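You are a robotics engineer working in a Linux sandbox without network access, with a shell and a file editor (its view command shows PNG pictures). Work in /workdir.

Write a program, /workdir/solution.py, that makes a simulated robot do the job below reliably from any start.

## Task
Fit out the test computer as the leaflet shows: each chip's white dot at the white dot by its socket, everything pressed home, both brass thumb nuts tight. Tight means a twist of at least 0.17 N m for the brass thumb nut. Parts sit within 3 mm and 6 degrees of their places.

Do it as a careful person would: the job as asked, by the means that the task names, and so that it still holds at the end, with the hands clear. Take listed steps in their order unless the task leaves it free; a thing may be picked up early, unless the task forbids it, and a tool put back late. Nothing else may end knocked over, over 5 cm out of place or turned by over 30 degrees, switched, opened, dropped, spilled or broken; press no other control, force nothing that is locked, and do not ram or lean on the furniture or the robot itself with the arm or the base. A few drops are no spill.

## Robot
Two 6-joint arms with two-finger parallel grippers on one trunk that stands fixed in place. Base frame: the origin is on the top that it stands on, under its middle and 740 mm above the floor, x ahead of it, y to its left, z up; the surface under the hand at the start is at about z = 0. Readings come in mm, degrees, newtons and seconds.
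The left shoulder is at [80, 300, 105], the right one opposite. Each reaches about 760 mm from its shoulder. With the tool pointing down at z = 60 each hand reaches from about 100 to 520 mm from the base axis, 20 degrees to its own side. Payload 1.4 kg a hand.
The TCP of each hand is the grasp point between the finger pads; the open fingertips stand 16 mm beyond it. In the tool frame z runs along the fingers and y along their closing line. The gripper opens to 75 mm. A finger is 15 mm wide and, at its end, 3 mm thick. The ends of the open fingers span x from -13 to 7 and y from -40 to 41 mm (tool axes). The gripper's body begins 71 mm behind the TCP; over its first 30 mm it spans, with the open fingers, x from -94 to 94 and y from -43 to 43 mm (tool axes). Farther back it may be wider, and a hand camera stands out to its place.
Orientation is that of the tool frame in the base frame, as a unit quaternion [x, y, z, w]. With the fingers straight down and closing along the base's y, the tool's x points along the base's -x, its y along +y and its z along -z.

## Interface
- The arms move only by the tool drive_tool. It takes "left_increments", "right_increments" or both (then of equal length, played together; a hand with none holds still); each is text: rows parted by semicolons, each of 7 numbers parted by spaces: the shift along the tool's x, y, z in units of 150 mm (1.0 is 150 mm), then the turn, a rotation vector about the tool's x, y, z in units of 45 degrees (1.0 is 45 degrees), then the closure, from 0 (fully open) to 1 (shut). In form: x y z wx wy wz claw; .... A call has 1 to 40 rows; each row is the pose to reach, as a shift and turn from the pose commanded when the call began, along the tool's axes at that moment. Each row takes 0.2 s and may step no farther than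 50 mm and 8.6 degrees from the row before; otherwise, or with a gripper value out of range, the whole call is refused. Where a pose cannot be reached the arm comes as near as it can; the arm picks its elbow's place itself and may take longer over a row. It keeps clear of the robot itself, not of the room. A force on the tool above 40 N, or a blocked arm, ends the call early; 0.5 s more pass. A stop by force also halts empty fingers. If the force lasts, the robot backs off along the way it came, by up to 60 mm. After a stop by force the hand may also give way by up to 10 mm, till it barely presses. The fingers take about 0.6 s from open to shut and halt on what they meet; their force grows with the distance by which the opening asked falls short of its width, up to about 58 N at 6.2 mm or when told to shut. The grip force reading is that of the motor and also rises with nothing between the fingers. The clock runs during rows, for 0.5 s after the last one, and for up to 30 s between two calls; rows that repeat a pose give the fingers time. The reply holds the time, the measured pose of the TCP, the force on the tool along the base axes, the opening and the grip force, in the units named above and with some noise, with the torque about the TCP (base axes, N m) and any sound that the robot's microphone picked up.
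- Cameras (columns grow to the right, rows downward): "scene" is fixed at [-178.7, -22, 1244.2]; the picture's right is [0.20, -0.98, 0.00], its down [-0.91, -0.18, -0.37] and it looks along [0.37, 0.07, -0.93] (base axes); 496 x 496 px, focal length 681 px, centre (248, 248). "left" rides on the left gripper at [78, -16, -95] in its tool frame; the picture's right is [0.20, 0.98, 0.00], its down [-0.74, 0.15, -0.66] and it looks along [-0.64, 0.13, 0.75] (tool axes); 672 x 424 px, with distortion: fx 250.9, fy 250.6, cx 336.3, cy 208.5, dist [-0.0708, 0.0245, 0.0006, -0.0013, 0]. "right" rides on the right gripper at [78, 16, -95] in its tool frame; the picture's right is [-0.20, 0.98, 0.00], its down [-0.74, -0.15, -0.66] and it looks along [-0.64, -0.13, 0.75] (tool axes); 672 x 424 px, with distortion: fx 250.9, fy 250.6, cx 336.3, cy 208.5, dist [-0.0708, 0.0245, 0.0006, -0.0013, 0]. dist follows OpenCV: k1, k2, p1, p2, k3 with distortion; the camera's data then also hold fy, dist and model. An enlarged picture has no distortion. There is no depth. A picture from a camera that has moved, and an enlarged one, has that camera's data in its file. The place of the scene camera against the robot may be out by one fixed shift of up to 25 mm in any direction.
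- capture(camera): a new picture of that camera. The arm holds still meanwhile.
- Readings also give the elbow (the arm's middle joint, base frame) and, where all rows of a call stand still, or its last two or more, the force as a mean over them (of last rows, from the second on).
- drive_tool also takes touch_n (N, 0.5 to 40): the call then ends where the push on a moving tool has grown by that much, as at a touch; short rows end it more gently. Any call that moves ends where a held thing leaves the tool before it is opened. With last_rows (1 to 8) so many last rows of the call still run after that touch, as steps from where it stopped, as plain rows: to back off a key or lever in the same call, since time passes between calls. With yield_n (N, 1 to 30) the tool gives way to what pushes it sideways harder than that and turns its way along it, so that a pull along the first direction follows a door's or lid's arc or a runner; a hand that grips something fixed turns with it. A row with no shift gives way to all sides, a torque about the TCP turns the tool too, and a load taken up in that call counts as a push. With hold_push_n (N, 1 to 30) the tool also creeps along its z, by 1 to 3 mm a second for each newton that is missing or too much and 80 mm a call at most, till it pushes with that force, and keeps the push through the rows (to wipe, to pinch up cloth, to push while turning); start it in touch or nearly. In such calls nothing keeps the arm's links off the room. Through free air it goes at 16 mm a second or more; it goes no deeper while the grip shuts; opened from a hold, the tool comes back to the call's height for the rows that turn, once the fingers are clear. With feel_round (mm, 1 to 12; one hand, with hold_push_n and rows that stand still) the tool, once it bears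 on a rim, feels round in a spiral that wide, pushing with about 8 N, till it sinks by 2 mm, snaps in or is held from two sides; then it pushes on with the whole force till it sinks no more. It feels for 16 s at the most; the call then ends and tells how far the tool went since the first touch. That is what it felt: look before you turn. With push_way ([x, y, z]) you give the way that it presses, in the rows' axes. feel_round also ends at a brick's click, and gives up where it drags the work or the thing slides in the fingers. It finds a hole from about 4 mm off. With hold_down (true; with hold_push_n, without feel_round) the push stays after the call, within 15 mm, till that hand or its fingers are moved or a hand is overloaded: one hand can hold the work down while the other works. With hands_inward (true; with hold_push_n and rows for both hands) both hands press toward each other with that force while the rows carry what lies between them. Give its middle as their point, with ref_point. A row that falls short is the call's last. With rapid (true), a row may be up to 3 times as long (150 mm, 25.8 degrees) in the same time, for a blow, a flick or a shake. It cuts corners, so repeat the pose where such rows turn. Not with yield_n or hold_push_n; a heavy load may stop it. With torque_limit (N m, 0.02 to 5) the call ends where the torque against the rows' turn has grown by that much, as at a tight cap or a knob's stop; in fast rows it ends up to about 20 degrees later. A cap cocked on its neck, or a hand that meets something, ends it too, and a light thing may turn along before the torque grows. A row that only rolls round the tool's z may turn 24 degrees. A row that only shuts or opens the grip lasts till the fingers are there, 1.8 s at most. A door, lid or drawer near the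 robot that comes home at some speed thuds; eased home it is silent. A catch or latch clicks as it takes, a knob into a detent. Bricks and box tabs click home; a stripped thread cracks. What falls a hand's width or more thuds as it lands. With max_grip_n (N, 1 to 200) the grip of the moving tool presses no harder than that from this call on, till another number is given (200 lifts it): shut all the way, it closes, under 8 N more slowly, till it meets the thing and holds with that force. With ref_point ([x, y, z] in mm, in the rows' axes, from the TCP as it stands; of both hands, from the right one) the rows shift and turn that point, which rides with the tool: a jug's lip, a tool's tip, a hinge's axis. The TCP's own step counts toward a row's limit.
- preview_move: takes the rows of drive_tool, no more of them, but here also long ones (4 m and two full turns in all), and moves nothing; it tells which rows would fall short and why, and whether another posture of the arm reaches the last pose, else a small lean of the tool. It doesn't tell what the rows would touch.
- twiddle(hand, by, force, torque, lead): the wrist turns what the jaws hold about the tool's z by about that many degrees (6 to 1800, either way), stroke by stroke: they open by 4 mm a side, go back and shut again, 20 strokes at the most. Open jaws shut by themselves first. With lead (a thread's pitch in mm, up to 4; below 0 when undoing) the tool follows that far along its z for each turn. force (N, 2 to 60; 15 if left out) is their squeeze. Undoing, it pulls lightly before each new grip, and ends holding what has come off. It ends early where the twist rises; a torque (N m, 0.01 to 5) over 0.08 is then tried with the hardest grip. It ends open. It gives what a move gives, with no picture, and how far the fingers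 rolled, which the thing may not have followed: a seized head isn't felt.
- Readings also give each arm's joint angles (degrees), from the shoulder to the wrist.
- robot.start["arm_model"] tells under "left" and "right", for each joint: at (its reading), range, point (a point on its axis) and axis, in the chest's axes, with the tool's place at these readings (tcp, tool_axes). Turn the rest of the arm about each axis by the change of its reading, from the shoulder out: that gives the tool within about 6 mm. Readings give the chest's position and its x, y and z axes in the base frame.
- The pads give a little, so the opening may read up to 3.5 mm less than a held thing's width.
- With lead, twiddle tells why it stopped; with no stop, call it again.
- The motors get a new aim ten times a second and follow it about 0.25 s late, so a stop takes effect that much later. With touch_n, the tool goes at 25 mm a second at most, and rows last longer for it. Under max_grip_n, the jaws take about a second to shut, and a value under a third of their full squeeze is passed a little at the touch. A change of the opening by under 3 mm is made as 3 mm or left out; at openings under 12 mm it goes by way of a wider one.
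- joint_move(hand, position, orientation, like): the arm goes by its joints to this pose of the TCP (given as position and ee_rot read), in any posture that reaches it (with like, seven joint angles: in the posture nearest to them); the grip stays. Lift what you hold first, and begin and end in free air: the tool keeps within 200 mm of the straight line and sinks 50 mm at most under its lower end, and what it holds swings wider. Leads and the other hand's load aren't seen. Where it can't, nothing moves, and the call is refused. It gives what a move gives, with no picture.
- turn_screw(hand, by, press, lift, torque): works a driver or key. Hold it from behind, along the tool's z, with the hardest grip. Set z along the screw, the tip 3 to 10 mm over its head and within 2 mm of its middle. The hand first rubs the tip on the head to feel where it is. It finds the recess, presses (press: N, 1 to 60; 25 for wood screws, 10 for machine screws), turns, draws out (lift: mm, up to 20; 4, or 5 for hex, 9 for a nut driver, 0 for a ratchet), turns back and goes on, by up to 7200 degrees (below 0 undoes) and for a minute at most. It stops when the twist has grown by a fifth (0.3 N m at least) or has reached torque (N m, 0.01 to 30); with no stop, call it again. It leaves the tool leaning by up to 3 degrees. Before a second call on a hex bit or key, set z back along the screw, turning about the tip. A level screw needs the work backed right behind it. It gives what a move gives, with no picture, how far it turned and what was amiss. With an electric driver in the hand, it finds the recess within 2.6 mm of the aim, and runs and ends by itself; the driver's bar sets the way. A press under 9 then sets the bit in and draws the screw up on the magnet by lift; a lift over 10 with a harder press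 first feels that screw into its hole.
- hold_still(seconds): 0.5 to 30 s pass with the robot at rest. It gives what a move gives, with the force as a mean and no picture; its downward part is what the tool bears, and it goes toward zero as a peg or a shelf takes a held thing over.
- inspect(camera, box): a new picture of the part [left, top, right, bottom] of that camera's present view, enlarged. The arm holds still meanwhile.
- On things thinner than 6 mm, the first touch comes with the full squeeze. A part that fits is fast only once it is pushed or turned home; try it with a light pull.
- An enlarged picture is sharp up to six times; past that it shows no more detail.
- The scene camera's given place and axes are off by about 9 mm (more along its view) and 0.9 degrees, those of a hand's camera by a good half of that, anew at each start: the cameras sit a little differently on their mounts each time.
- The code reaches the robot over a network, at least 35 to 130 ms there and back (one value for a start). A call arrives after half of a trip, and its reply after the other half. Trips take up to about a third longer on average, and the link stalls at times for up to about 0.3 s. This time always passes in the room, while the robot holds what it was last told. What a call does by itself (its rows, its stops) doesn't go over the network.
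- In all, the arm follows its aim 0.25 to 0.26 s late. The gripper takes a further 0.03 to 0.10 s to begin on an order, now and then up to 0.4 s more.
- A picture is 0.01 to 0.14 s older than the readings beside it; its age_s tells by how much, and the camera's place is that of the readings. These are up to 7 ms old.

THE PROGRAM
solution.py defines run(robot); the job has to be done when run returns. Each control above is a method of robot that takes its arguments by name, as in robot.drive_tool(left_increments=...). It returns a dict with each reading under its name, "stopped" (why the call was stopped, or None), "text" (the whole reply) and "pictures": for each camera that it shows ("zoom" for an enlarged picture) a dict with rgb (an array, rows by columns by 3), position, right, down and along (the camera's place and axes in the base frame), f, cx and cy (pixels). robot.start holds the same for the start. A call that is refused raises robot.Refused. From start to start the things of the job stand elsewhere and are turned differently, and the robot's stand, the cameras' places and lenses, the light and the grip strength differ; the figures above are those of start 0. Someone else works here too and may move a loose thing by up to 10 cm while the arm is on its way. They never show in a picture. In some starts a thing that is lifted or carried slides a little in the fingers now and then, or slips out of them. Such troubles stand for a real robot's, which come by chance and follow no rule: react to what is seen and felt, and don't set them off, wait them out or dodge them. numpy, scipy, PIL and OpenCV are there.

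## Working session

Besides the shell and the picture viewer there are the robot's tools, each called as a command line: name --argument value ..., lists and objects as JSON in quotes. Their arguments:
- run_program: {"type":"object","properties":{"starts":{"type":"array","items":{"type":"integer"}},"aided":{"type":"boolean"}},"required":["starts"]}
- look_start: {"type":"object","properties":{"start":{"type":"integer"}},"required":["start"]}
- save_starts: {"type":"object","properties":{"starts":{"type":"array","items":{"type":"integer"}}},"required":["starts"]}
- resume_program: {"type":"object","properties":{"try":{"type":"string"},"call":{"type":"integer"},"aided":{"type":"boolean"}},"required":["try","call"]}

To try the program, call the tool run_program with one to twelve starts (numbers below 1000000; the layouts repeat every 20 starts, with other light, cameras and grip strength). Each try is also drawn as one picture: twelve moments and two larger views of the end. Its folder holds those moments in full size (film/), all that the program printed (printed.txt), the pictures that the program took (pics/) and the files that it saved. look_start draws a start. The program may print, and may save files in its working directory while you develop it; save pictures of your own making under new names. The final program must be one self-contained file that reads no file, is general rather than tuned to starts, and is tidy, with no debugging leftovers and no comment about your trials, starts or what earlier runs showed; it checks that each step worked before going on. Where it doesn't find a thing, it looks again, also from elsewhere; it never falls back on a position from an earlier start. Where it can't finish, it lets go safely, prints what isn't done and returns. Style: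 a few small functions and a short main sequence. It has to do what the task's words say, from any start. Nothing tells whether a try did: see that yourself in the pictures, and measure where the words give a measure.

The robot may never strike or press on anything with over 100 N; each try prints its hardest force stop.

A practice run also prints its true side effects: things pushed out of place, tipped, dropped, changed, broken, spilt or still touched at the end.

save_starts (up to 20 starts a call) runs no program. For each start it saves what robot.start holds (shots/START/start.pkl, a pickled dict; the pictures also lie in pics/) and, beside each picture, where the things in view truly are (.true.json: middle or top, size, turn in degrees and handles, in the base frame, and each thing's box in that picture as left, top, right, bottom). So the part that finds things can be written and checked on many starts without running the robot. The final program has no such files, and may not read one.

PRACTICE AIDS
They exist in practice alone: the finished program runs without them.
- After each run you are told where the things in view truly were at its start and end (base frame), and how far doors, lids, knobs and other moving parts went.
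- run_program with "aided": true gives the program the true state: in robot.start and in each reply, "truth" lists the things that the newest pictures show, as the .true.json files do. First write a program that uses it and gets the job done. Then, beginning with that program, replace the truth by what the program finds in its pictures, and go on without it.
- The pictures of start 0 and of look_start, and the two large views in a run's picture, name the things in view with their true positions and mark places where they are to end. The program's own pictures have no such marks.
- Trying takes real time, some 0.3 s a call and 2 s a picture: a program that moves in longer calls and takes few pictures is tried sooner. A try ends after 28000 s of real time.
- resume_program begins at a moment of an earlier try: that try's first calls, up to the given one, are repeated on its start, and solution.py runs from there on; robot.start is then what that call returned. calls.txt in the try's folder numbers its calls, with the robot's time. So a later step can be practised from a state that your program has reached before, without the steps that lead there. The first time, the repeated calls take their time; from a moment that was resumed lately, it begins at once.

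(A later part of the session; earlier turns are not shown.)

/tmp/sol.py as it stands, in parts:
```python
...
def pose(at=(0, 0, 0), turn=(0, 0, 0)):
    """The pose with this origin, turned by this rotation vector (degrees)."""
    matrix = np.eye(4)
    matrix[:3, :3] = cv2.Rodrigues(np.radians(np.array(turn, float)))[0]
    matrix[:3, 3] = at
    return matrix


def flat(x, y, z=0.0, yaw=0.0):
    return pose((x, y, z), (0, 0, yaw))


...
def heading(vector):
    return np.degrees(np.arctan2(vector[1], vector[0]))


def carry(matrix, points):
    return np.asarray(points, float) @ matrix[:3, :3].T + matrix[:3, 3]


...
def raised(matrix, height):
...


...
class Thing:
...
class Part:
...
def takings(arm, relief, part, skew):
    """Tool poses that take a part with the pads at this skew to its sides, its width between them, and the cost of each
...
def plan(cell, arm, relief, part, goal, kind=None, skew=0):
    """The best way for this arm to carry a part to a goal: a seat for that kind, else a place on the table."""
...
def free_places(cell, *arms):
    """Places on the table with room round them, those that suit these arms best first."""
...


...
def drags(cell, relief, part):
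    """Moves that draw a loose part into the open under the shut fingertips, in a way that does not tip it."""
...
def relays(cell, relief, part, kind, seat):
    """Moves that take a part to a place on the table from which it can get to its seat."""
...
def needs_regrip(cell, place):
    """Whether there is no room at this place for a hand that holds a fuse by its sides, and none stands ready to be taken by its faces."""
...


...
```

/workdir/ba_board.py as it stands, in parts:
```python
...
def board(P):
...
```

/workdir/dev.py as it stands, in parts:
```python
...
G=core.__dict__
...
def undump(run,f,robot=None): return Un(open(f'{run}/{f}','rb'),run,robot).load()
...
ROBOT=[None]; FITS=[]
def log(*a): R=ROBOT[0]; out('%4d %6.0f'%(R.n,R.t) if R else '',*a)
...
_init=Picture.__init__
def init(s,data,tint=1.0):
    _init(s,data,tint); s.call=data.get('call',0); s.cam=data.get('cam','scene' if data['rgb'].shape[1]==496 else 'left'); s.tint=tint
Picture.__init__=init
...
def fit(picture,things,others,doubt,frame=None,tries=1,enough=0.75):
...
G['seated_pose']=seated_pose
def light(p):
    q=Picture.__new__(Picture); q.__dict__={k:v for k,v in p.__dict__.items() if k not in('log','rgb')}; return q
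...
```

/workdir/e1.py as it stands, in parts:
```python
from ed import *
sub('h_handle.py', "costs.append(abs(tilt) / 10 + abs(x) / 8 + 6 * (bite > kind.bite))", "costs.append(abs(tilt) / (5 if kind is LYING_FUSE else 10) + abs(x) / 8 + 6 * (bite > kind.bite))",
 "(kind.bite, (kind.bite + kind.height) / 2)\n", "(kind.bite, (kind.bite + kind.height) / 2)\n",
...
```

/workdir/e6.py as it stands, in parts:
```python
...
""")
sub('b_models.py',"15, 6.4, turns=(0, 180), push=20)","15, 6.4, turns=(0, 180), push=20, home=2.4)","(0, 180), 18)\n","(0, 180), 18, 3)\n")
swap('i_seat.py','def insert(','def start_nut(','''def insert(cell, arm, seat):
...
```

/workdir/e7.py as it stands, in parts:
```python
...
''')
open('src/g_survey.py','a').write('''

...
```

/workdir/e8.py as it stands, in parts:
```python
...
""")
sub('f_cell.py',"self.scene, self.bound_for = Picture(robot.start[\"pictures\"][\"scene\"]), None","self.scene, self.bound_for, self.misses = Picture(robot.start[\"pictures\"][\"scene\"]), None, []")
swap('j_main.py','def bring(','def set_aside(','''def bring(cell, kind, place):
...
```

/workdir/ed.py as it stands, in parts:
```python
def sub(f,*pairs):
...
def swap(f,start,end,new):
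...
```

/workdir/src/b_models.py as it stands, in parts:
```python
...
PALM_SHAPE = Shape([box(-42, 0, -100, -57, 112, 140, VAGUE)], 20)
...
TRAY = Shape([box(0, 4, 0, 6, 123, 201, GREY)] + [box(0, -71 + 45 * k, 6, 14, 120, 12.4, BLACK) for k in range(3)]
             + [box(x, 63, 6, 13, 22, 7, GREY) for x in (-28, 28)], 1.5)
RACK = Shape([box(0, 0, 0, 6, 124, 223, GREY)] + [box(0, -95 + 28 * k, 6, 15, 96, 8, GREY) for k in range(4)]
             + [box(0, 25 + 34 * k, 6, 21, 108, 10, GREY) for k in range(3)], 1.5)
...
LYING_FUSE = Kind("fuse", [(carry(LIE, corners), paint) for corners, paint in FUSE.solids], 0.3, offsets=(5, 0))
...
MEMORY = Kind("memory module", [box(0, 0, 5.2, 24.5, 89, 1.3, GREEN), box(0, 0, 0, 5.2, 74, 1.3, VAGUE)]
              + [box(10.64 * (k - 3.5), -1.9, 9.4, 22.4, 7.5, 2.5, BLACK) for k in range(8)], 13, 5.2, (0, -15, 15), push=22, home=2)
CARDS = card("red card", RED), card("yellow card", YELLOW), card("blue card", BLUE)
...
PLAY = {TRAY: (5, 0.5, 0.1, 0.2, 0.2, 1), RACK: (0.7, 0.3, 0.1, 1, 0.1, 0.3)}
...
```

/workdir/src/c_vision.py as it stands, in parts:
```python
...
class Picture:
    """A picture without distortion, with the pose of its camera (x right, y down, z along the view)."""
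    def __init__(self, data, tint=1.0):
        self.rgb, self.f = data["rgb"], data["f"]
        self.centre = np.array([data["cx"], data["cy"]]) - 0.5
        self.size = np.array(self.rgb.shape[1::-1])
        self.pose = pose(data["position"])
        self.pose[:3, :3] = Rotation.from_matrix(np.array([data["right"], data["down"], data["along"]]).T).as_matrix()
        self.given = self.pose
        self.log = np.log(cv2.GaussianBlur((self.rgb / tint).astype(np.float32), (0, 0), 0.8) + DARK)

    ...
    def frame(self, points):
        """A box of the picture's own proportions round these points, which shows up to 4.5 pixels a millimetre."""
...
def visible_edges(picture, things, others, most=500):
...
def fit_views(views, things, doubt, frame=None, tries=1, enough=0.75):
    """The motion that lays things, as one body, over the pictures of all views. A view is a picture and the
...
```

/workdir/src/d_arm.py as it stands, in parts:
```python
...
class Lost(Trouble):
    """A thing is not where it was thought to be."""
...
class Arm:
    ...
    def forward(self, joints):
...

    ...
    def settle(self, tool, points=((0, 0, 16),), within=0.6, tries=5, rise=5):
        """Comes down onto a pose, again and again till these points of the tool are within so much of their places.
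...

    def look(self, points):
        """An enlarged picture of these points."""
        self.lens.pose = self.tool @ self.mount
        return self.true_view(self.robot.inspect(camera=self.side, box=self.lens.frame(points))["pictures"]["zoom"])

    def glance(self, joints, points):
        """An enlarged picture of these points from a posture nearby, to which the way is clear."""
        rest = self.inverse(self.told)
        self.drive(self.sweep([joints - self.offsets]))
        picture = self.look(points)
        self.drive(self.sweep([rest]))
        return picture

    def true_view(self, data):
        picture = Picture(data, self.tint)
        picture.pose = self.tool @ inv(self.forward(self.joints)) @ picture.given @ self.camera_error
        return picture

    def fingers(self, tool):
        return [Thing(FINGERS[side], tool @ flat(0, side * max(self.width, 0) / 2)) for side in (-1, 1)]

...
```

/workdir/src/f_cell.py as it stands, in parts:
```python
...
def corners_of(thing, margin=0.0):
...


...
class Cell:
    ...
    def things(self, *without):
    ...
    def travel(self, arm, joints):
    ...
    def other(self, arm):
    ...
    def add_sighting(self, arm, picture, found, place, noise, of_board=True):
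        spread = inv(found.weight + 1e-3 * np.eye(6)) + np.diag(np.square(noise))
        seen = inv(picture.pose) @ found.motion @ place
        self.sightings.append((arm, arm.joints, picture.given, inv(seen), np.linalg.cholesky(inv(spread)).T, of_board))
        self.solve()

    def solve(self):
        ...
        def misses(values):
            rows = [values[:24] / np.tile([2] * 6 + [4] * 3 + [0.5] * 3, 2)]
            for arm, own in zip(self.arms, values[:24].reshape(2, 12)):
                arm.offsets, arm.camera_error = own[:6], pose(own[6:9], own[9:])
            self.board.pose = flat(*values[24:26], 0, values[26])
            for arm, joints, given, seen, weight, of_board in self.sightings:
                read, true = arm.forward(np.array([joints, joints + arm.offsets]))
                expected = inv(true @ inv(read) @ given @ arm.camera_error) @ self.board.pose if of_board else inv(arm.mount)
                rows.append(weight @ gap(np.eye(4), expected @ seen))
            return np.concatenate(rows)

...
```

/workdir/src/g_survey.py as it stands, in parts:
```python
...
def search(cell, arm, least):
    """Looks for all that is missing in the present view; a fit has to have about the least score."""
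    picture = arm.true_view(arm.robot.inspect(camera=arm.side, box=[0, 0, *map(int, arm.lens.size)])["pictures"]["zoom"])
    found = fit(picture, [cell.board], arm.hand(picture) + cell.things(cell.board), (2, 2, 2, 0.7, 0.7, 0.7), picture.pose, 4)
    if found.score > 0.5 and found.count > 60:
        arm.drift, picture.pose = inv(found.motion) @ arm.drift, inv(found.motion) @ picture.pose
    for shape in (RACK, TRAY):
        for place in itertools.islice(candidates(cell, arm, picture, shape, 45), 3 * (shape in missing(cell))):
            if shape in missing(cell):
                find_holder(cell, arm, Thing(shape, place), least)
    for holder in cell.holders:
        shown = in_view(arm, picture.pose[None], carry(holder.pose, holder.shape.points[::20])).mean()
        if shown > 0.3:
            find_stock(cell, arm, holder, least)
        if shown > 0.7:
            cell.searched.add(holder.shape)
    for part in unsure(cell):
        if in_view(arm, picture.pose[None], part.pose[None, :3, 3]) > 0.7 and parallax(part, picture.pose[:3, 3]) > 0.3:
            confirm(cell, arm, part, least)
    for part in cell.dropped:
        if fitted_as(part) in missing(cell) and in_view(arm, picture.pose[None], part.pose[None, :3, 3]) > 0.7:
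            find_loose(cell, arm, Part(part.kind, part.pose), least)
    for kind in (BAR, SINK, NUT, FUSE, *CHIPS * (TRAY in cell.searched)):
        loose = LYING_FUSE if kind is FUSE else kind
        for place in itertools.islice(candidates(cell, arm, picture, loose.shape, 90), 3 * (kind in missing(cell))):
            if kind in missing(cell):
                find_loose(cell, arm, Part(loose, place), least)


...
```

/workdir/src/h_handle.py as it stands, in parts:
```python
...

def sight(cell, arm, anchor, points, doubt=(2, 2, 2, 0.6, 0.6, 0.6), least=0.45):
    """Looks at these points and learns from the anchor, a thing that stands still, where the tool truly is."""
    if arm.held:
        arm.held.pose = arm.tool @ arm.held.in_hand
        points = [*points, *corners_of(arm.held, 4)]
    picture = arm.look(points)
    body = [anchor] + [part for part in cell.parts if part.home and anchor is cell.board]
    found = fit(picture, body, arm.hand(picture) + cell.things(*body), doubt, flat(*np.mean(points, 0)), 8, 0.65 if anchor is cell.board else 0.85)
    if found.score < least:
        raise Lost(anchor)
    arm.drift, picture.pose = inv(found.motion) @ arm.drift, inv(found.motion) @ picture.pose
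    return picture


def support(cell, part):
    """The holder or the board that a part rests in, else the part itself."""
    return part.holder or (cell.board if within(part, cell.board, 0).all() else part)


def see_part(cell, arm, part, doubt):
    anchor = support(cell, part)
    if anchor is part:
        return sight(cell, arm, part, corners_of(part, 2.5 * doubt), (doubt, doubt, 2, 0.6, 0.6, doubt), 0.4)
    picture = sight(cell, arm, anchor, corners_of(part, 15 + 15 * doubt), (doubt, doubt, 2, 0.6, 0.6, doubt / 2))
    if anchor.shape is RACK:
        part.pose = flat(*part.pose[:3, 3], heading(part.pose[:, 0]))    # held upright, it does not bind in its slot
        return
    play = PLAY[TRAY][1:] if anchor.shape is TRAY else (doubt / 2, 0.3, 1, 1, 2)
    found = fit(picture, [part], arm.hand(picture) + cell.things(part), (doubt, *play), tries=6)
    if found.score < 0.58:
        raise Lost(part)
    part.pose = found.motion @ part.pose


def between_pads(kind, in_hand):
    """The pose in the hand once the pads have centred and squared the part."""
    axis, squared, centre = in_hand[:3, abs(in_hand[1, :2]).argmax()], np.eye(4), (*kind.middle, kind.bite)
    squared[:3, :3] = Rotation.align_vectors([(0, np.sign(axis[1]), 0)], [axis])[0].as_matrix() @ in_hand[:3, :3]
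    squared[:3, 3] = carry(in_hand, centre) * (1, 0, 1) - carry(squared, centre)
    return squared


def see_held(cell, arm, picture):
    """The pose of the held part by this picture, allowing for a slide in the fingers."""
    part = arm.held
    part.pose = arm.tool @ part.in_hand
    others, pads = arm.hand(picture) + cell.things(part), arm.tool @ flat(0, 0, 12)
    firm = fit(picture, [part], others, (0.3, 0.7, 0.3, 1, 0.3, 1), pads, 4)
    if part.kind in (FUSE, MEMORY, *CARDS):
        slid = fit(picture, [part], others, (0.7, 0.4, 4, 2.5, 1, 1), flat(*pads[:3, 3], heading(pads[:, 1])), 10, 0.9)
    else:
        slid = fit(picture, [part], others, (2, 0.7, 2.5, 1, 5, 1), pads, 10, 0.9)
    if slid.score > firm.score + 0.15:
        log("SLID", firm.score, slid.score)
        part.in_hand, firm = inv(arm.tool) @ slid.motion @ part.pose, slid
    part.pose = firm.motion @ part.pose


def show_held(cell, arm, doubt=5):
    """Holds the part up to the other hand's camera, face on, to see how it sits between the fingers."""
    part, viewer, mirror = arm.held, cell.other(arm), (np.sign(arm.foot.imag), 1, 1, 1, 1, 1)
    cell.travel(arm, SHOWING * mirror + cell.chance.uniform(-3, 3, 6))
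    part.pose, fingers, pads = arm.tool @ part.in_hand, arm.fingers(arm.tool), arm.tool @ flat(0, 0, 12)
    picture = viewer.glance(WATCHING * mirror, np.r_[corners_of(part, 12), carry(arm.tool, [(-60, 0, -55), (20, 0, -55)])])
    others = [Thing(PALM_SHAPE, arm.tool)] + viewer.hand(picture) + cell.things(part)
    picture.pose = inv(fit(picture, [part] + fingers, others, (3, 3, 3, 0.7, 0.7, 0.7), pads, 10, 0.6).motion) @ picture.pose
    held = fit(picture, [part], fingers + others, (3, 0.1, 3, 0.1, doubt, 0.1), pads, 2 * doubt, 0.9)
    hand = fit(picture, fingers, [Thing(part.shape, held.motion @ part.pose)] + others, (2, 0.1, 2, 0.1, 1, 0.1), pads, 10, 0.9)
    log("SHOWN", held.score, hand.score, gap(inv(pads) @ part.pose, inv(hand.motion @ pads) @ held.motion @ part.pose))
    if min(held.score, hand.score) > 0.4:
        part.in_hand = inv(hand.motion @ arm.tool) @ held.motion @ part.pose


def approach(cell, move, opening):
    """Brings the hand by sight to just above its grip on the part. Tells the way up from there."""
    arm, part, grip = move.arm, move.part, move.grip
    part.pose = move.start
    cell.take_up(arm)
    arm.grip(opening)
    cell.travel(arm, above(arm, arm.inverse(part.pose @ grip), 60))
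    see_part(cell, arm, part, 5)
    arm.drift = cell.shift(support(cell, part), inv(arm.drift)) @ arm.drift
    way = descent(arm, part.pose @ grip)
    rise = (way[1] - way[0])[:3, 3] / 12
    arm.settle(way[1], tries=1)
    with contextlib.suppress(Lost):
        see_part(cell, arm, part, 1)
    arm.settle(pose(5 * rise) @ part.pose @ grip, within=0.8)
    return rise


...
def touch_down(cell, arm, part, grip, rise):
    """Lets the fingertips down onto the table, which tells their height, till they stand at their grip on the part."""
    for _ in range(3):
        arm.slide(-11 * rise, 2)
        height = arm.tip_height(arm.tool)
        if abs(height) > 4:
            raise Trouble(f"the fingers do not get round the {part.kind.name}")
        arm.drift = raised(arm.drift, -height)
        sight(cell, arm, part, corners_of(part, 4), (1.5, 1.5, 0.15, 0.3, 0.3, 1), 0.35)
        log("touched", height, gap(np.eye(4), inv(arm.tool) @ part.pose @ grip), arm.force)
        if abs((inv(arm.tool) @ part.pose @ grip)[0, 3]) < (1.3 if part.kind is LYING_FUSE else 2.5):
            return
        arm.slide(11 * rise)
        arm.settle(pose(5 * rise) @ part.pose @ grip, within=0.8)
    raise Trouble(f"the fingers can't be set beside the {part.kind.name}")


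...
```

```bash
cd /workdir; cp -r src old/src_ctx12; cat t71.py; python t71.py 2>&1 | tail -60
```

```text
import glob,re
for run in sorted(glob.glob('/workdir/runs/0[3-6]*')):
    try: L=open(run+'/log.txt').read().split('\n')
    except: continue
    kind=None; ev=[]; n=0; t0=0; c0=0; last=''
    for i,l in enumerate(L):
        w=l.split()
        if len(w)<3: continue
        if w[2]=='MOVE': kind=w[3]; n+=1
        if w[2]=='gripped': t0=float(w[1]); c0=int(w[0])
        if w[2] in('gripped','SHOWN','miss','pushed','wipe','ran','stood','turned','tighten','seen'): last=w[2]
        if w[2]=='REPLY' and 'held thing left' in l: ev.append(f'OUT {kind}@{w[0]} +{int(w[0])-c0}c/{float(w[1])-t0:.0f}s after {last}')
        if w[2]=='SLID': ev.append(f'slid {kind}@{w[0]}+{int(w[0])-c0} {w[3]}/{w[4]}')
    if n>=4: print(run.split('/')[-1],n,'; '.join(ev)[:330])
048_start13 5 slid red@544+3 0.3637272039594552/0.7124431229175074; slid yellow@591+3 0.32161834496898917/0.709216517457302
049_start13 7 
055_start0 13 slid ROM@208+3 0.7313516462465214/0.8679295174237651; slid fuse@321+3 0.5911513161445321/0.7981317959332139; slid fuse@341+23 0.5412564652687262/0.6727308681673997; slid fuse@348+30 0.6542234499846062/0.9056462999088523; slid fuse@559+25 0.6349097573981539/0.7710781309551777
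055_start10 8 slid fuse@307+20 0.7394558342361783/0.9006739143901348
055_start11 12 slid video@153+3 0.6741920041124436/0.8860410869963776; slid ROM@189+3 0.7012167402392782/0.8581653752937307; slid fuse@304+3 0.46270822815878376/0.8023198360276549; slid fuse@351+4 0.4390079406260108/0.8367685892679734; slid fuse@356+9 0.7376399028189654/0.8521362398830032
055_start15 16 slid fuse@276+3 0.2601682756684375/0.8356773178763092; slid fuse@297+24 0.631633942893511/0.7781274531269434; slid fuse@354+3 0.41199712392590176/0.6061008647338837
055_start19 6 
055_start9 11 
056_start0 24 slid ROM@216+3 0.7440174361673968/0.8890143452820863; slid fuse@297+18 0.2987719077879828/0.6177289964064943; slid fuse@302+23 0.38958370028108674/0.5023964958911513; slid fuse@362+3 0.581834510754795/0.9513842409153205; OUT fuse@372 +13c/24s after wipe; slid memory@599+3 0.4872973458297227/0.5946592333092401; slid memory@629+3 
056_start10 19 slid processor@126+5 0.7701168572386276/0.881526612728763; slid fuse@279+3 0.5638437929737012/0.8631860340360674; slid fuse@317+3 0.6928323762780048/0.907765343291115; slid fuse@330+16 0.779860583524066/0.8976393107561755; slid fuse@406+3 0.6935980281326312/0.8443990423315829; slid heat@463+3 0.7010464151538153/0.811518398110691
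056_start11 16 slid ROM@201+8 0.7552994908238001/0.8706775058681424; slid fuse@402+24 0.6000097596240441/0.8041753634395403; slid fuse@404+26 0.5201592088913903/0.9128478433097219; slid fuse@406+28 0.6303515688573663/0.8330787094180867; slid fuse@410+32 0.7095459219511677/0.8442838843283011; slid heat@425+3 0.5002895080006841/0.688166742199090
056_start19 9 slid processor@124+3 0.7402245233773507/0.8940163100290022; slid fuse@382+10 0.7591646070710978/0.8640530658021627; slid fuse@385+13 0.5683028091293636/0.7756060908114114
056_start9 19 slid clock@240+6 0.5318000871032601/0.7300554719167471; slid fuse@313+31 0.5474938746410427/0.656074788913039; slid fuse@343+3 0.6465613794539594/0.9127310088944878; slid memory@480+10 0.5467111069228882/0.6680783901683252; slid memory@505+3 0.7559277518024541/0.9293570678177425; slid red@838+218 0.6422354308583192/0.74374509286
057_start9 5 slid memory@508+7 0.6936404745336869/0.8598572050613191; slid red@673+18 0.5911417205720548/0.691143449039806
060_start20 12 slid ROM@243+4 0.7507073358546132/0.887587087318409; slid fuse@337+17 0.4488873522037493/0.8464521132202004; slid fuse@339+19 0.5408312666496953/0.7146913385237657; slid fuse@341+21 0.5754752005556778/0.7250607181671728; slid fuse@345+25 0.39650210392599144/0.8927580377776468; slid fuse@393+20 0.0/0.4310815687291797; slid fuse@4
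060_start21 12 slid processor@114+8 0.7877843994270004/0.8888624761849223; slid ROM@178+9 0.788975303202165/0.9489914805927; slid fuse@275+3 0.6425979386017445/0.9765142292701713; slid fuse@384+3 0.6110067655027648/0.9618313290875552
060_start22 9 slid video@141+4 0.7457141994184605/0.8822692636723958; slid ROM@181+4 0.7317773210898145/0.8412293434774247; slid fuse@295+20 0.6910231031520792/0.7923736740542583; slid fuse@343+28 0.6061234886374545/0.7132370968727683; slid fuse@365+50 0.45676983193421034/0.5719555028560331; slid heat@384+7 0.821819435845988/0.955661578524935
060_start23 13 slid video@148+6 0.8301337632490505/0.9516032914820718; slid fuse@271+4 0.699398990569154/0.8080451655105058; slid fuse@357+3 0.6240165028612626/0.9489177595346978; slid fuse@371+17 0.3527719079672704/0.8873449765611268; slid heat@396+3 0.6423580834510498/0.8183667556538806; OUT memory@899 +440c/799s after SHOWN
060_start25 10 slid ROM@223+4 0.7713818830254209/0.8787091684194263; slid fuse@307+20 0.6711224735728255/0.7908268985925422
060_start26 11 slid ROM@211+4 0.7626482889974804/0.8853832915939379; slid fuse@276+3 0.6956634228498064/0.8962606948444918
060_start27 6 slid ROM@185+8 0.7849702700653244/0.8894164195896695
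060_start28 22 slid video@151+4 0.7468094992987588/0.8550081733391999; slid ROM@184+4 0.7009774176480731/0.834961963470843; slid clock@292+3 0.22558627366895992/0.8474822927482718; slid clock@297+8 0.7731018673644986/0.9054790730005708; slid clock@302+13 0.8027730172199727/0.9563928786634718; slid clock@305+16 0.802775151221579/0.9569626360165
060_start31 15 slid ROM@213+4 0.797754545813026/0.9176892773082691; slid fuse@309+21 0.6219074344262081/0.8385864740323711; slid fuse@320+32 0.5891869673579971/0.7615496145115314; OUT memory@1947 +570c/943s after SHOWN
061_start27 6 slid fuse@275+3 0.39425610857595295/0.8949093550035909; slid fuse@290+18 0.6881526202126946/0.8034197821259984
062_start20 22 slid ROM@237+9 0.7840019704421066/0.8844294029126244; slid fuse@329+18 0.24952928588596426/0.7717188595518338; slid fuse@333+22 0.534424521854795/0.6961133813546025; slid fuse@342+31 0.36158378437082533/0.8895946353003156; slid fuse@418+18 0.8373624819571108/0.9565759062424576
062_start21 22 slid processor@113+7 0.765703363967137/0.8905601512169099; slid fuse@279+3 0.5834999159962047/0.9204177968068423; slid fuse@394+3 0.604986282366546/0.9280965842760569
062_start22 8 slid video@148+4 0.7209826210686758/0.8826029897954996; slid ROM@185+6 0.7647423332245153/0.8900052033461363; slid fuse@306+3 0.40741840626231984/0.8851541418420501; slid fuse@323+20 0.6191133551373116/0.7503026622598882; slid fuse@332+29 0.5438064816511624/0.6774591103672432; slid fuse@371+24 0.1271484476144183/0.45000192428707
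062_start23 20 slid ROM@213+4 0.6492329985637553/0.8727021842659589; slid fuse@378+3 0.6351085078142267/0.9203687524504014; OUT thumb@869 +79c/252s after seen
062_start24 4 
062_start25 19 slid processor@118+9 0.8003179538047045/0.909249733301082; slid fuse@316+23 0.6081931102486661/0.7472267899969729; slid fuse@419+21 0.41263892306657224/0.7764184734351145; slid clamp@903+16 0.5283488487214641/0.6782800283243522
062_start26 18 slid ROM@224+4 0.7629608341203102/0.886024604276881; slid clock@261+4 0.5392734728776579/0.6624183150964656; slid fuse@316+22 0.7858233462931082/0.8945260192780455; slid fuse@346+3 0.7203766166388086/0.9769210480272359
062_start28 10 slid video@142+4 0.8001641282995877/0.9063487358889443; OUT fuse@341 +13c/27s after wipe
063_start22 18 slid video@164+14 0.7776237672659121/0.9517870551720149; slid clock@269+8 0.5097798357399096/0.8340575615709928; slid thumb@909+7 0.717731552165874/0.9158263372835944
063_start24 19 slid ROM@207+8 0.5235709910877788/0.8665173920184577
063_start25 19 slid processor@113+12 0.7509082009538252/0.959675819241779; slid heat@428+12 0.6197439710291908/0.7824019902583639
063_start28 9 slid ROM@198+8 0.5333473401672522/0.844521606426503; OUT fuse@318 +16c/39s after wipe
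064_start10 5 OUT ROM@181 +3c/9s after gripped
064_start11 24 slid heat@514+17 0.5480259804738403/0.7104908275101153; slid heat@569+7 0.6000727323356659/0.7980790894386008; OUT thumb@1162 +110c/321s after seen
064_start12 21 slid heat@457+12 0.6369854229819467/0.823659043780015; OUT thumb@903 +92c/228s after seen; OUT thumb@965 +154c/400s after seen; OUT thumb@972 +161c/422s after seen; OUT thumb@988 +177c/461s after seen
064_start13 14 slid heat@438+7 0.5372139931297745/0.6885136025022689
064_start14 9 OUT fuse@403 +16c/38s after wipe
064_start15 9 OUT fuse@339 +69c/152s after wipe
064_start16 10 
064_start17 21 slid heat@468+12 0.49764009997392095/0.6759751880716794; slid thumb@984+7 0.7124706862333167/0.8882613860341136; slid thumb@1102+17 0.5087851545055799/0.9117453050298091
064_start18 8 
064_start19 19 slid thumb@783+7 0.5617023449081328/0.8295830361846559
064_start28 23 slid ROM@192+4 0.6602416534335631/0.8386789344259848; slid clock@261+3 0.7266336349043399/0.9224665872933381; slid heat@637+7 0.6120398193565216/0.7987425137670919; slid heat@694+10 0.6063180142667/0.8416227857137767; slid heat@747+7 0.6518426747686967/0.848882622826682
064_start9 27 OUT thumb@938 +38c/78s after seen
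066_start0 20 slid yellow@746+12 0.5122234686608702/0.7606066475507937
066_start1 24 slid fuse@385+8 0.640608697384077/0.827564584122167; slid fuse@524+63 0.6918762778163083/0.8672089973579161; slid thumb@883+7 0.5890095122622291/0.8343661802046113
066_start10 17 slid fuse@418+8 0.6436269859857696/0.8376166937266977; slid memory@638+8 0.29988418871241534/0.7492231439423203; OUT memory@639 +9c/15s after miss
066_start11 28 OUT fuse@333 +20c/34s after wipe; slid fuse@525+64 0.5390027047769749/0.7168899198396955; slid memory@708+8 0.3330464762879294/0.564774866123745; slid red@860+8 0.5324555429131992/0.7218224734688168; slid thumb@1134+14 0.6336899764749266/0.7977460590395576
066_start14 23 slid clock@236+3 0.4405810262052232/0.697534754017666; OUT fuse@282 +13c/33s after wipe; slid fuse@375+8 0.34927076199749596/0.6330795431251646; slid fuse@454+29 0.6343047159741539/0.7887804483596786; slid fuse@462+37 0.7408599245850684/0.919908431538019; slid memory@528+8 0.2512546269125866/0.5527350967190694; slid memory@566+8
066_start15 24 slid fuse@323+30 0.7775574551686755/0.949248406190532; slid fuse@333+40 0.7482461592492371/0.9262098059225943; slid fuse@361+8 0.5820375801561942/0.8365644444550284; slid fuse@485+66 0.7516929367687157/0.9018921392136313; slid memory@653+8 0.2699859411080528/0.7732909888222754; slid yellow@777+8 0.4814766478630675/0.857153827975
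066_start16 22 slid ROM@263+9 0.7288277010507213/0.8883240171229284; slid fuse@510+34 0.2680499647175977/0.7285812490681639; slid fuse@531+55 0.055154412878253414/0.7344353000423914; OUT thumb@1119 +153c/364s after tighten; OUT thumb@1133 +167c/390s after tighten; slid thumb@1180+20 0.6522504709053226/0.9147424666803198; OUT thumb@1256 +96c/27
066_start28 7 slid clock@313+3 0.7469290733488357/0.9164221324922857
066_start3 22 slid fuse@330+30 0.6402971967463028/0.8845412090788725; slid fuse@332+32 0.6726370132182485/0.8782149607647626
066_start6 22 OUT fuse@318 +22c/34s after wipe; slid fuse@392+45 0.6492564689859145/0.9776175658684821; slid memory@590+12 0.521742688224795/0.6921851547462042
066_start7 20 slid fuse@361+48 0.15382896330440107/0.6821611951476126; slid fuse@381+68 0.2515454232673203/0.6324907140533105; slid fuse@400+87 0.5215906820175416/0.7344836435067921; slid fuse@414+101 0.349283890200693/0.5360667699304961; slid memory@583+11 0.5385679923794404/0.7243454401252261; slid memory@624+18 0.6656396374463084/0.8229746
066_start9 24 slid memory@552+11 0.5476258993258909/0.741731297210895; slid memory@626+8 0.44535289309623327/0.5983991528535506; slid memory@663+8 0.5772727654247396/0.7626863376654603
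```

```bash
cd /workdir; cat > t78.py <<'E'
from dev import *
from collections import defaultdict
D=defaultdict(list)
for run in sorted(glob.glob('runs/066_*')):
    F=undump(run,'fits.pkl')
    for i,d in enumerate(F):
        if d['by'] in('sight','see_part'):
            D[(d['by'],d['name'],round(d['doubt'][0],1))].append((d['score'],d['count'],run.split('start')[1],i))
for k in sorted(D):
    v=sorted(D[k]); print(k,len(v),'med %.2f'%np.median([a[0] for a in v]),' '.join('%.2f/%d@%s#%d'%a for a in v[:5] if a[0]<0.62))
E
python t78.py
```

```text
('see_part', 'ROM', 1) 48 med 0.89 
('see_part', 'ROM', 5) 24 med 0.93 
('see_part', 'clock chip', 1) 18 med 0.86 
('see_part', 'clock chip', 5) 9 med 0.94 
('see_part', 'fuse', 1) 17 med 0.85 0.50/123@6#291 0.61/67@14#232
('see_part', 'fuse', 5) 9 med 0.93 
('see_part', 'processor', 1) 26 med 0.83 0.60/100@7#97
('see_part', 'processor', 5) 13 med 0.90 
('see_part', 'video chip', 1) 24 med 0.91 
('see_part', 'video chip', 5) 12 med 0.95 
('sight', 'BOARD', 1) 21 med 0.91 
('sight', 'BOARD', 2) 1691 med 0.82 0.53/684@11#428 0.57/722@11#468 0.57/565@16#231 0.57/348@11#490 0.60/329@6#514
('sight', 'BOARD', 5) 11 med 0.92 
('sight', 'RACK', 1) 148 med 0.96 0.54/431@7#478 0.55/488@11#473
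('sight', 'RACK', 5) 74 med 0.98 
('sight', 'TRAY', 1) 112 med 0.87 0.60/283@9#153
('sight', 'TRAY', 5) 56 med 0.93 
('sight', 'clamp bar', 1) 22 med 0.83 0.41/458@16#558 0.53/367@16#557
('sight', 'clamp bar', 5) 11 med 0.92 
('sight', 'clock chip', 1) 10 med 0.75 
('sight', 'clock chip', 5) 5 med 0.78 
('sight', 'fuse', 1) 61 med 0.65 0.00/0@1#271 0.00/0@16#317 0.01/151@3#196 0.26/54@16#318 0.27/24@16#234
('sight', 'fuse', 1.5) 63 med 0.58 0.00/0@1#272 0.01/155@3#197 0.18/64@11#233 0.33/177@11#254 0.34/188@15#234
('sight', 'fuse', 5) 57 med 0.70 0.14/178@14#255 0.56/154@10#282 0.56/129@11#231 0.59/148@7#276 0.60/142@1#290
('sight', 'heat sink', 1) 17 med 0.86 
('sight', 'heat sink', 1.5) 16 med 0.86 
('sight', 'heat sink', 5) 17 med 0.85 
('sight', 'thumb nut', 1) 21 med 0.86 
('sight', 'thumb nut', 1.5) 21 med 0.84 0.00/0@9#558 0.60/215@7#546
('sight', 'thumb nut', 5) 21 med 0.87 
```

```bash
cd /workdir; python - <<'E'
from ed import *
swap('d_arm.py','    def look(self, points):','    def glance(','''    def view(self, box):
        """An enlarged picture of this box of the camera's view."""
        self.read(self.robot.inspect(camera=self.side, box=box))
        picture = Picture(self.reply["pictures"]["zoom"], self.tint)
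        picture.pose = self.tool @ self.mount
        return picture

    def look(self, points):
        self.lens.pose = self.tool @ self.mount
        return self.view(self.lens.frame(points))

''')
swap('d_arm.py','    def true_view(','    def fingers(','')
sub('c_vision.py','        self.given = self.pose\n','')
sub('f_cell.py','self.sightings.append((arm, arm.joints, picture.given, inv(seen),','self.sightings.append((arm, arm.joints, inv(seen),',
'''            for arm, joints, given, seen, weight, of_board in self.sightings:
                read, true = arm.forward(np.array([joints, joints + arm.offsets]))
                expected = inv(true @ inv(read) @ given @ arm.camera_error) @ self.board.pose if of_board else inv(arm.mount)
                rows.append(weight @ gap(np.eye(4), expected @ seen))
''','''            for arm, joints, seen, weight, of_board in self.sightings:
                place = inv(arm.forward(joints + arm.offsets)) @ self.board.pose if of_board else np.eye(4)
                rows.append(weight @ gap(np.eye(4), inv(arm.mount) @ place @ seen))
''')
sub('g_survey.py','''arm.true_view(arm.robot.inspect(camera=arm.side, box=[0, 0, *map(int, arm.lens.size)])["pictures"]["zoom"])''','arm.view([0, 0, *map(int, arm.lens.size)])')
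swap('h_handle.py','def sight(','def support(','''def sight(cell, arm, anchor, points, doubt=(2, 2, 2, 0.6, 0.6, 0.6), least=0.45, needed=True):
    """Looks at these points and learns from the anchor, a thing that stands still, where the tool truly is.
    Where the look is not needed, the anchor is only taken for lost if it ought to show well and does not."""
    if arm.held:
        arm.held.pose = arm.tool @ arm.held.in_hand
        points = [*points, *corners_of(arm.held, 4)]
    picture = arm.look(points)
    body = [anchor] + [part for part in cell.parts if part.home and anchor is cell.board]
    others = arm.hand(picture) + cell.things(*body)
    found = fit(picture, body, others, doubt, flat(*np.mean(points, 0)), 8, 0.65 if anchor is cell.board else 0.85)
    if found.score > least:
        arm.drift, picture.pose = inv(found.motion) @ arm.drift, inv(found.motion) @ picture.pose
    elif needed or (found.score < 0.2 and len(visible_edges(picture, body, others).points) > 80):
        raise Lost(anchor)
    return picture


''')
swap('h_handle.py','def see_part(','def between_pads(','''def see_part(cell, arm, part, first=False):
    """Looks at a part that is to be picked up, for the first time from nearby, or again with the fingers round it."""
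    anchor, doubt = support(cell, part), 5 if first else 1
    if anchor is part:
        height = 0.6 if part.kind is LYING_FUSE and part.pose[2, 3] < 1 else 2
        return sight(cell, arm, part, corners_of(part, 2.5 * doubt), (doubt, doubt, height, 0.6, 0.6, doubt), 0.4, first)
    picture = sight(cell, arm, anchor, corners_of(part, 15 + 15 * doubt), (doubt, doubt, 2, 0.6, 0.6, doubt / 2), 0.45, first)
    if anchor.shape is RACK:
        part.pose = flat(*part.pose[:3, 3], heading(part.pose[:, 0]))    # held upright, it does not bind in its slot
        return
    play = PLAY[TRAY][1:] if anchor.shape is TRAY else (doubt / 2, 0.3, 1, 1, 2)
    found = fit(picture, [part], arm.hand(picture) + cell.things(part), (doubt, *play), tries=6)
    if found.score > 0.58:
        part.pose = found.motion @ part.pose
    elif first:
        raise Lost(part)


''')
sub('h_handle.py','''    see_part(cell, arm, part, 5)
''','''    see_part(cell, arm, part, first=True)
''','''    with contextlib.suppress(Lost):
        see_part(cell, arm, part, 1)
    arm.settle(pose(5''','''    see_part(cell, arm, part)
    arm.settle(pose(5''','''        with contextlib.suppress(Lost):
            see_part(cell, arm, part, 1)
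''','''        see_part(cell, arm, part)
''','(1.5, 1.5, 0.15, 0.3, 0.3, 1), 0.35)','(1.5, 1.5, 0.15, 0.3, 0.3, 1), 0.3, needed=False)',
'if slid.score > firm.score + 0.15:','if slid.score > firm.score + 0.15 and slid.count > 0.7 * firm.count:')
swap('h_handle.py','def show_held(','def approach(','''def show_held(cell, arm, doubt=5):
    """Holds the part up to the other hand's camera, face on, to see with both cameras how it sits between the fingers."""
    part, viewer, mirror = arm.held, cell.other(arm), (np.sign(arm.foot.imag), 1, 1, 1, 1, 1)
    cell.travel(arm, SHOWING * mirror + cell.chance.uniform(-3, 3, 6))
    own = arm.look(corners_of(Thing(part.shape, arm.tool @ part.in_hand), 12))
    part.pose, fingers, pads = arm.tool @ part.in_hand, arm.fingers(arm.tool), arm.tool @ flat(0, 0, 12)
    picture = viewer.glance(WATCHING * mirror, np.r_[corners_of(part, 12), carry(arm.tool, [(-60, 0, -55), (20, 0, -55)])])
    others = [Thing(PALM_SHAPE, arm.tool)] + viewer.hand(picture) + cell.things(part)
    picture.pose = inv(fit(picture, [part] + fingers, others, (3, 3, 3, 0.7, 0.7, 0.7), pads, 10, 0.6).motion) @ picture.pose
    hand = fit(picture, fingers, [part] + others, (2, 0.1, 2, 0.1, 1, 0.1), pads, 10, 0.9)
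    picture.pose = inv(hand.motion) @ picture.pose
    held = fit_views([(view, fingers + others) for view in (picture, own)], [part], (3, 0.3, 3, 0.5, doubt, 0.5), pads, 2 * doubt, 0.85)
    log("SHOWN", held.score, hand.score, gap(inv(pads) @ part.pose, inv(pads) @ held.motion @ part.pose))
    log_views([(view, fingers + others) for view in (picture, own)], part, held)
    if min(held.score, hand.score) > 0.4:
        part.in_hand = inv(arm.tool) @ held.motion @ part.pose


''')
sub('b_models.py','for k in range(8)], 13, 5.2,','for k in range(8)], 10, 5.2,')
s=open('dev.py').read()
s=s.replace("_init(s,data,tint); s.call","_init(s,data,tint); s.given=s.pose; s.call")
s=s.replace("def light(p):","""def log_views(views,part,f):
    if ROBOT[0]:
        cp=lambda L:[Thing(x.shape,x.pose.copy()) for x in L]
        for p,o in views:
            FITS.append(dict(pic=light(p),things=cp([part]),others=cp(o),doubt=None,frame=None,tries=0,enough=0,motion=f.motion,score=f.score,count=f.count,name=part.kind.name,by='joint'))
            log('   fit#%d'%(len(FITS)-1),'joint %.2f n=%d'%(f.score,f.count))
G['log_views']=log_views
def light(p):""")
open('dev.py','w').write(s)
E
cat build.py; cat t77.py; grep -n "picture.given\|true_view" src/*.py; python lg.py 066_start28 331 420 fit#,held | cut -c1-220 | head -60
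```

```text
import glob,re,sys
s=''.join(open(f).read() for f in sorted(glob.glob('/workdir/src/*.py')))
s=''.join(l for l in s.splitlines(True) if not re.match(r'\s*log\(',l))
assert 'truth' not in s and not re.search(r'(?<![.\w])log\(',s)
compile(s,'solution.py','exec'); open(sys.argv[1] if sys.argv[1:] else '/workdir/solution.py','w').write(s); print(len(s.splitlines()),'lines')
from dev import *
G['log']=lambda *a: print('   ',*a)
for run in sorted(glob.glob('/workdir/runs/064_*')):
    fs=sorted(glob.glob(run+'/cell_*.pkl'),key=lambda f:int(f.split('_')[-1][:-4]))
    cell=undump(run,os.path.basename(fs[0])); print(run[-12:],cell.board.pose[:2,3])
    for kind,place in SEATS[-2:]:
        seat=cell.board.pose@place; t=time.time()
        strokes(cell,Part(NUT,seat),seat)
    for kind,place in (SEATS[5],SEATS[6],SEATS[7],SEATS[-1]):
        t=time.time()
        try: m=choose(cell,kind,cell.board.pose@place); print('  ',kind.name,m.arm.side,m.direct,round(m.cost,1),m.width,m.grip[:3,3],'%.0fs'%(time.time()-t))
        except Trouble as e: print(kind.name,e)
    p=cell.parts[0]; print(p.kind.name,p.pose[:3,3],fallen(cell,p).pose[:3,3])
331 seen at seat 0.97 0.15 0.20 [-0.11 -0.05 0.05 0.38 -0.16 0 ]
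331 CHECKPOINT
331 STEP 5 fuse
331 TROUBLE Lost('the fuse is not where it was')
334 LOOKOUT left [-40 0 90 83 70 50]
336 candidate 0.49 [345.25 568.24 2.25] -1
337 score fuse [np.float64(0.86), np.float64(0.48)] [343.68 576.62 -3.07 -0.21 -0.02 -48.06]
337 FOUND fuse loose [343.28 574.36 -0.07 -0.21 -0.02 -48.06]
338 LOOKOUT left [-20 15 90 83 110 -100]
340 score fuse [np.float64(0.89), np.float64(0.41)] [345.61 577.49 -2.35 -0.11 0.11 -48.86]
340 CONFIRMED fuse True [345.39 577.22 -0.1 -0.11 0.11 -48.86]
340 TROUBLE Lost('the fuse is not where it was')
343 LOOKOUT left [-60 0 90 83 70 50]
345 candidate 0.57 [345.3 570.24 2.25] -1
346 score fuse [np.float64(0.87), np.float64(0.55)] [343.63 575.96 -2.08 -0.21 -0.19 -48 ]
346 FOUND fuse loose [343.2 574.98 -0.08 -0.21 -0.19 -48 ]
347 LOOKOUT left [-20 15 90 60 110 -100]
350 score fuse [np.float64(0.98), np.float64(0.39)] [346.92 577.68 3.07 -0.26 -0.23 -48.49]
350 CONFIRMED fuse True [346.8 577.88 -0.18 -0.26 -0.23 -48.49]
350 TROUBLE Lost('the fuse is not where it was')
353 LOOKOUT left [-60 0 90 83 70 50]
355 candidate 0.57 [297.13 563.33 2.25] -1
356 score fuse [np.float64(0.73), np.float64(0.55)] [302.14 565.18 -2.05 -0.17 -0.2 -177.88]
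356 FOUND fuse loose [301.97 564.26 -0.05 -0.17 -0.2 -177.88]
357 LOOKOUT left [-40 -15 120 60 90 -100]
359 score fuse [np.float64(0.9), np.float64(0.29)] [305.62 564.99 -1.41 -0.59 -0.24 -177.09]
359 CONFIRMED fuse True [304.8 564.92 -0.16 -0.59 -0.24 -177.09]
359 TROUBLE Lost('the fuse is not where it was')
362 LOOKOUT left [-20 0 90 83 110 -100]
364 candidate 0.58 [295.13 563.38 2.25] -1
365 score fuse [np.float64(0.94), np.float64(0.37)] [301.61 564.98 0.03 0.02 -0.03 -176.77]
365 FOUND fuse loose [301.63 565.01 -0.22 0.02 -0.03 -176.77]
366 LOOKOUT left [-40 -15 120 60 90 -100]
368 score fuse [np.float64(0.88), np.float64(0.28)] [305.17 564.81 -1.66 -0.41 -0.06 -176.94]
368 CONFIRMED fuse True [304.23 564.73 -0.16 -0.41 -0.06 -176.94]
368 TROUBLE Lost('the fuse is not where it was')
371 LOOKOUT left [-20 0 90 83 110 -100]
373 candidate 0.56 [347.34 572.2 2.25] -1
374 score fuse [np.float64(0.67), np.float64(0.49)] [345.16 575.78 -1.37 -0.06 -0.07 -48.32]
374 FOUND fuse loose [344.89 575.61 -0.12 -0.06 -0.07 -48.32]
375 LOOKOUT left [-20 35 60 83 110 -100]
378 score fuse [np.float64(0.63), np.float64(0.48)] [345.75 577.39 -2.42 -0 -0.15 -48.46]
378 CONFIRMED fuse True [346.32 577.42 -0.17 -0 -0.15 -48.46]
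378 TROUBLE Lost('the fuse is not where it was')
381 LOOKOUT left [-60 0 90 83 70 50]
383 candidate 0.56 [347.3 570.2 2.25] -1
384 score fuse [np.float64(0.82), np.float64(0.54)] [343.93 575.89 -2.67 -0.19 -0.2 -47.7 ]
384 FOUND fuse loose [343.4 574.65 -0.17 -0.19 -0.2 -47.7 ]
385 LOOKOUT left [-20 15 90 60 110 -100]
388 score fuse [np.float64(0.98), np.float64(0.42)] [346.9 577.56 2.74 -0.24 -0.22 -48.41]
388 CONFIRMED fuse True [346.78 577.75 -0.26 -0.24 -0.22 -48.41]
388 TROUBLE Lost('the fuse is not where it was')
388 STOPPED the fuse can't be fitted (the fuse is not where it was)
```

```bash
cd /workdir; cat > t79.py <<'E'
from dev import *
G['log']=lambda *a: print('   ',*a)
run='/workdir/runs/066_start28'
cell=undump(run,'cell_331.pkl'); print(cell.board.pose[:2,3],[h.pose[:2,3] for h in cell.holders])
for p in cell.parts:
    if not p.home: print(p.kind.name,gap(np.eye(4),p.pose))
print('regrip',needs_regrip(cell,FUSE_PLACES[0]))
for place in FUSE_PLACES:
    seat=cell.board.pose@place
    for part in [p for p in cell.parts if p.kind is LYING_FUSE]:
        relief=cell.relief(part)
        print(' direct',[round(plan(cell,a,relief,part,seat,FUSE).cost,1) for a in cell.arms], 'takings',[[round(takings(a,relief,part,sk)[2].min(),1) for sk in (0,-15,15,-28,28,-38,38,90,75,105,60,120)] for a in cell.arms[:1]])
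        t=time.time(); M=relays(cell,relief,part,FUSE,seat); print('  relays',len(M),min([m.cost for m in M],default=None),time.time()-t)
        print('  drags',min([m.cost for m in drags(cell,relief,part)],default=None))
    print(' seat room',[plan(cell, arm, cell.relief(), Part(FUSE, raised(seat, 20)), seat, FUSE).cost for arm in cell.arms])
E
python t79.py
```

```text
[327.47 224.56] [array([316.  , -35.38]), array([330.97, 453.94])]
memory module [305.24 -37.42   7.49   1.52  -1.22 -78.03]
thumb nut [472.32  91.55  -0.3    0.03   0.03 -10.85]
yellow card [406.96 -16.01   7.49   1.21  -0.99 -77.77]
blue card [373.6  -22.81   7.49   1.22  -1.02 -77.79]
heat sink [482.6  460.26   0.     0.54  -0.69 -92.83]
thumb nut [468.76 137.41  -0.16   0.06   0.1  -65.25]
clamp bar [485.11 266.86  -0.1    0.46  -0.47 -79.89]
memory module [278.07 -43.5    7.51   1.75  -1.41 -77.9 ]
memory module [250.73 -49.4    7.51   1.62  -1.3  -77.92]
memory module [223.34 -55.24   7.5    1.26  -1.   -77.89]
fuse [345.47 575.98  -0.17  -0.59  -0.38 -49.41]
fuse [ 303.47  565.75   -0.11    0.22   -0.01 -176.43]
red card [340.38 -29.86   7.46   1.44  -1.16 -77.79]
regrip False
 direct [np.float64(inf), np.float64(inf)] takings [[np.float64(0.5), np.float64(3.3), np.float64(5.0), np.float64(5.8), np.float64(6.7), np.float64(7.8), np.float64(9.2), np.float64(3.2), np.float64(6.2), np.float64(6.2), np.float64(9.5), np.float64(9.1)]]
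  relays 0 None 38.1724967956543
  drags 5.238133918902831
 direct [np.float64(inf), np.float64(inf)] takings [[np.float64(inf), np.float64(3.3), np.float64(3.1), np.float64(5.9), np.float64(5.8), np.float64(8.0), np.float64(7.8), np.float64(3.2), np.float64(6.2), np.float64(6.2), np.float64(9.2), np.float64(9.3)]]
  relays 0 None 36.81649732589722
  drags 4.961944560399339
 seat room [np.float64(3.4206520261478532), np.float64(inf)]
 direct [np.float64(inf), np.float64(inf)] takings [[np.float64(0.5), np.float64(3.3), np.float64(5.0), np.float64(5.8), np.float64(6.7), np.float64(7.8), np.float64(9.2), np.float64(3.2), np.float64(6.2), np.float64(6.2), np.float64(9.5), np.float64(9.1)]]
  relays 12 13.259634139990377 1.25111722946167
  drags 5.238133918902831
 direct [np.float64(inf), np.float64(inf)] takings [[np.float64(inf), np.float64(3.3), np.float64(3.1), np.float64(5.9), np.float64(5.8), np.float64(8.0), np.float64(7.8), np.float64(3.2), np.float64(6.2), np.float64(6.2), np.float64(9.2), np.float64(9.3)]]
  relays 12 14.40696443420602 1.3872976303100586
  drags 4.961944560399339
 seat room [np.float64(1.4511936270703263), np.float64(inf)]
```

```bash
cd /workdir; cat > t80.py <<'E'
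from dev import *
G['log']=lambda *a: None
seen=set()
for run in sorted(glob.glob('/workdir/runs/06[0-6]_*'))[::-1]:
    st=int(run.split('start')[1])
    if st%20 in seen: continue
    fs=sorted(glob.glob(run+'/cell_*.pkl'),key=lambda f:int(f.split('_')[-1][:-4]))
    if not fs: continue
    try: cell=undump(run,os.path.basename(fs[0]))
    except Exception as e: print(run,e); continue
    seen.add(st%20); cell.misses=[]; cell.setbacks=0; cell.chance=np.random.default_rng(0)
    for kind,place in SEATS[:5]: 
        p=[p for p in cell.parts if p.kind is kind and p.holder is not cell.board]
        if p: p[0].pose,p[0].holder=cell.board.pose@place,cell.board
    relief=cell.relief(); o=[]
    for place in FUSE_PLACES:
        seat=cell.board.pose@place
        old=min(plan(cell, arm, relief, Part(FUSE, raised(seat, 20)), seat, FUSE).cost for arm in cell.arms)
        ends=min(plan(cell, arm, relief, Part(FUSE, cell.board.pose@FUSE_PLACES[1]), seat, FUSE,90).cost for arm in cell.arms)
        new=[min(plan(cell,arm,relief,Part(LYING_FUSE,flat(*free_places(cell,arm)[0],yaw)),seat,FUSE).cost for yaw in range(0,360,90)) for arm in cell.arms]
        o.append('old %.1f new %s ends %.1f'%(old,np.round(new,1),ends))
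    print(run[-12:],cell.board.pose[:2,3].round(),' | '.join(o),flush=True)
E
python t80.py
```

```text
s/066_start9 [316.  15.] old 2.3 new [5.7 4.9] ends 4.3 | old 1.0 new [4.2 3.7] ends 4.1
s/066_start7 [316.  27.] old 2.3 new [5.6 5. ] ends 4.1 | old 1.3 new [4.  3.9] ends 4.2
s/066_start6 [319.  25.] old 2.3 new [5.6 5.7] ends 4.2 | old 1.3 new [4.  3.9] ends 4.3
s/066_start3 [310. 335.] old inf new [inf inf] ends 4.0 | old 2.4 new [ 5. inf] ends 4.0
/066_start28 [327. 225.] old 2.5 new [inf inf] ends 4.1 | old 1.2 new [ 4. inf] ends 4.1
/066_start16 [323.  27.] old 2.3 new [5.7 5.8] ends 4.3 | old 1.4 new [4.1 4. ] ends 4.4
/066_start15 [310. 334.] old inf new [inf inf] ends 4.0 | old 2.4 new [ 5. inf] ends 4.0
/066_start14 [315. 279.] old inf new [inf inf] ends 4.1 | old 1.1 new [inf inf] ends 4.0
/066_start11 [259. 191.] old 2.4 new [5.7 inf] ends 4.0 | old 1.0 new [3.7 inf] ends 3.9
/066_start10 [322. 328.] old 134.6 new [inf inf] ends 4.1 | old 2.4 new [5.1 inf] ends 4.1
s/066_start1 [307. 334.] old inf new [inf inf] ends 4.0 | old 2.4 new [ 5. inf] ends 4.0
s/066_start0 [320.  27.] old 2.3 new [5.6 5.7] ends 4.2 | old 1.3 new [4. 4.] ends 4.3
/064_start19 [270. 286.] old inf new [inf inf] ends 4.3 | old 3.5 new [inf inf] ends 4.3
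/064_start18 [299. 334.] old inf new [inf inf] ends 3.9 | old 2.3 new [4.9 inf] ends 4.0
/064_start17 [310. 182.] old 2.2 new [inf inf] ends 3.9 | old 1.0 new [inf inf] ends 3.9
/064_start13 [312.  21.] old 2.3 new [5.6 5.1] ends 4.1 | old 1.2 new [3.9 3.8] ends 4.2
/064_start12 [319.  25.] old 2.3 new [5.7 5.2] ends 4.2 | old 1.3 new [4.  3.9] ends 4.3
/063_start25 [322.  22.] old 2.4 new [5.7 5.1] ends 4.3 | old 1.2 new [4.1 3.9] ends 4.2
/063_start24 [314.  27.] old 2.3 new [5.6 5.1] ends 4.1 | old 1.2 new [3.9 3.9] ends 4.1
/063_start22 [324. 178.] old 2.3 new [inf inf] ends 4.0 | old 1.1 new [inf inf] ends 4.0
```

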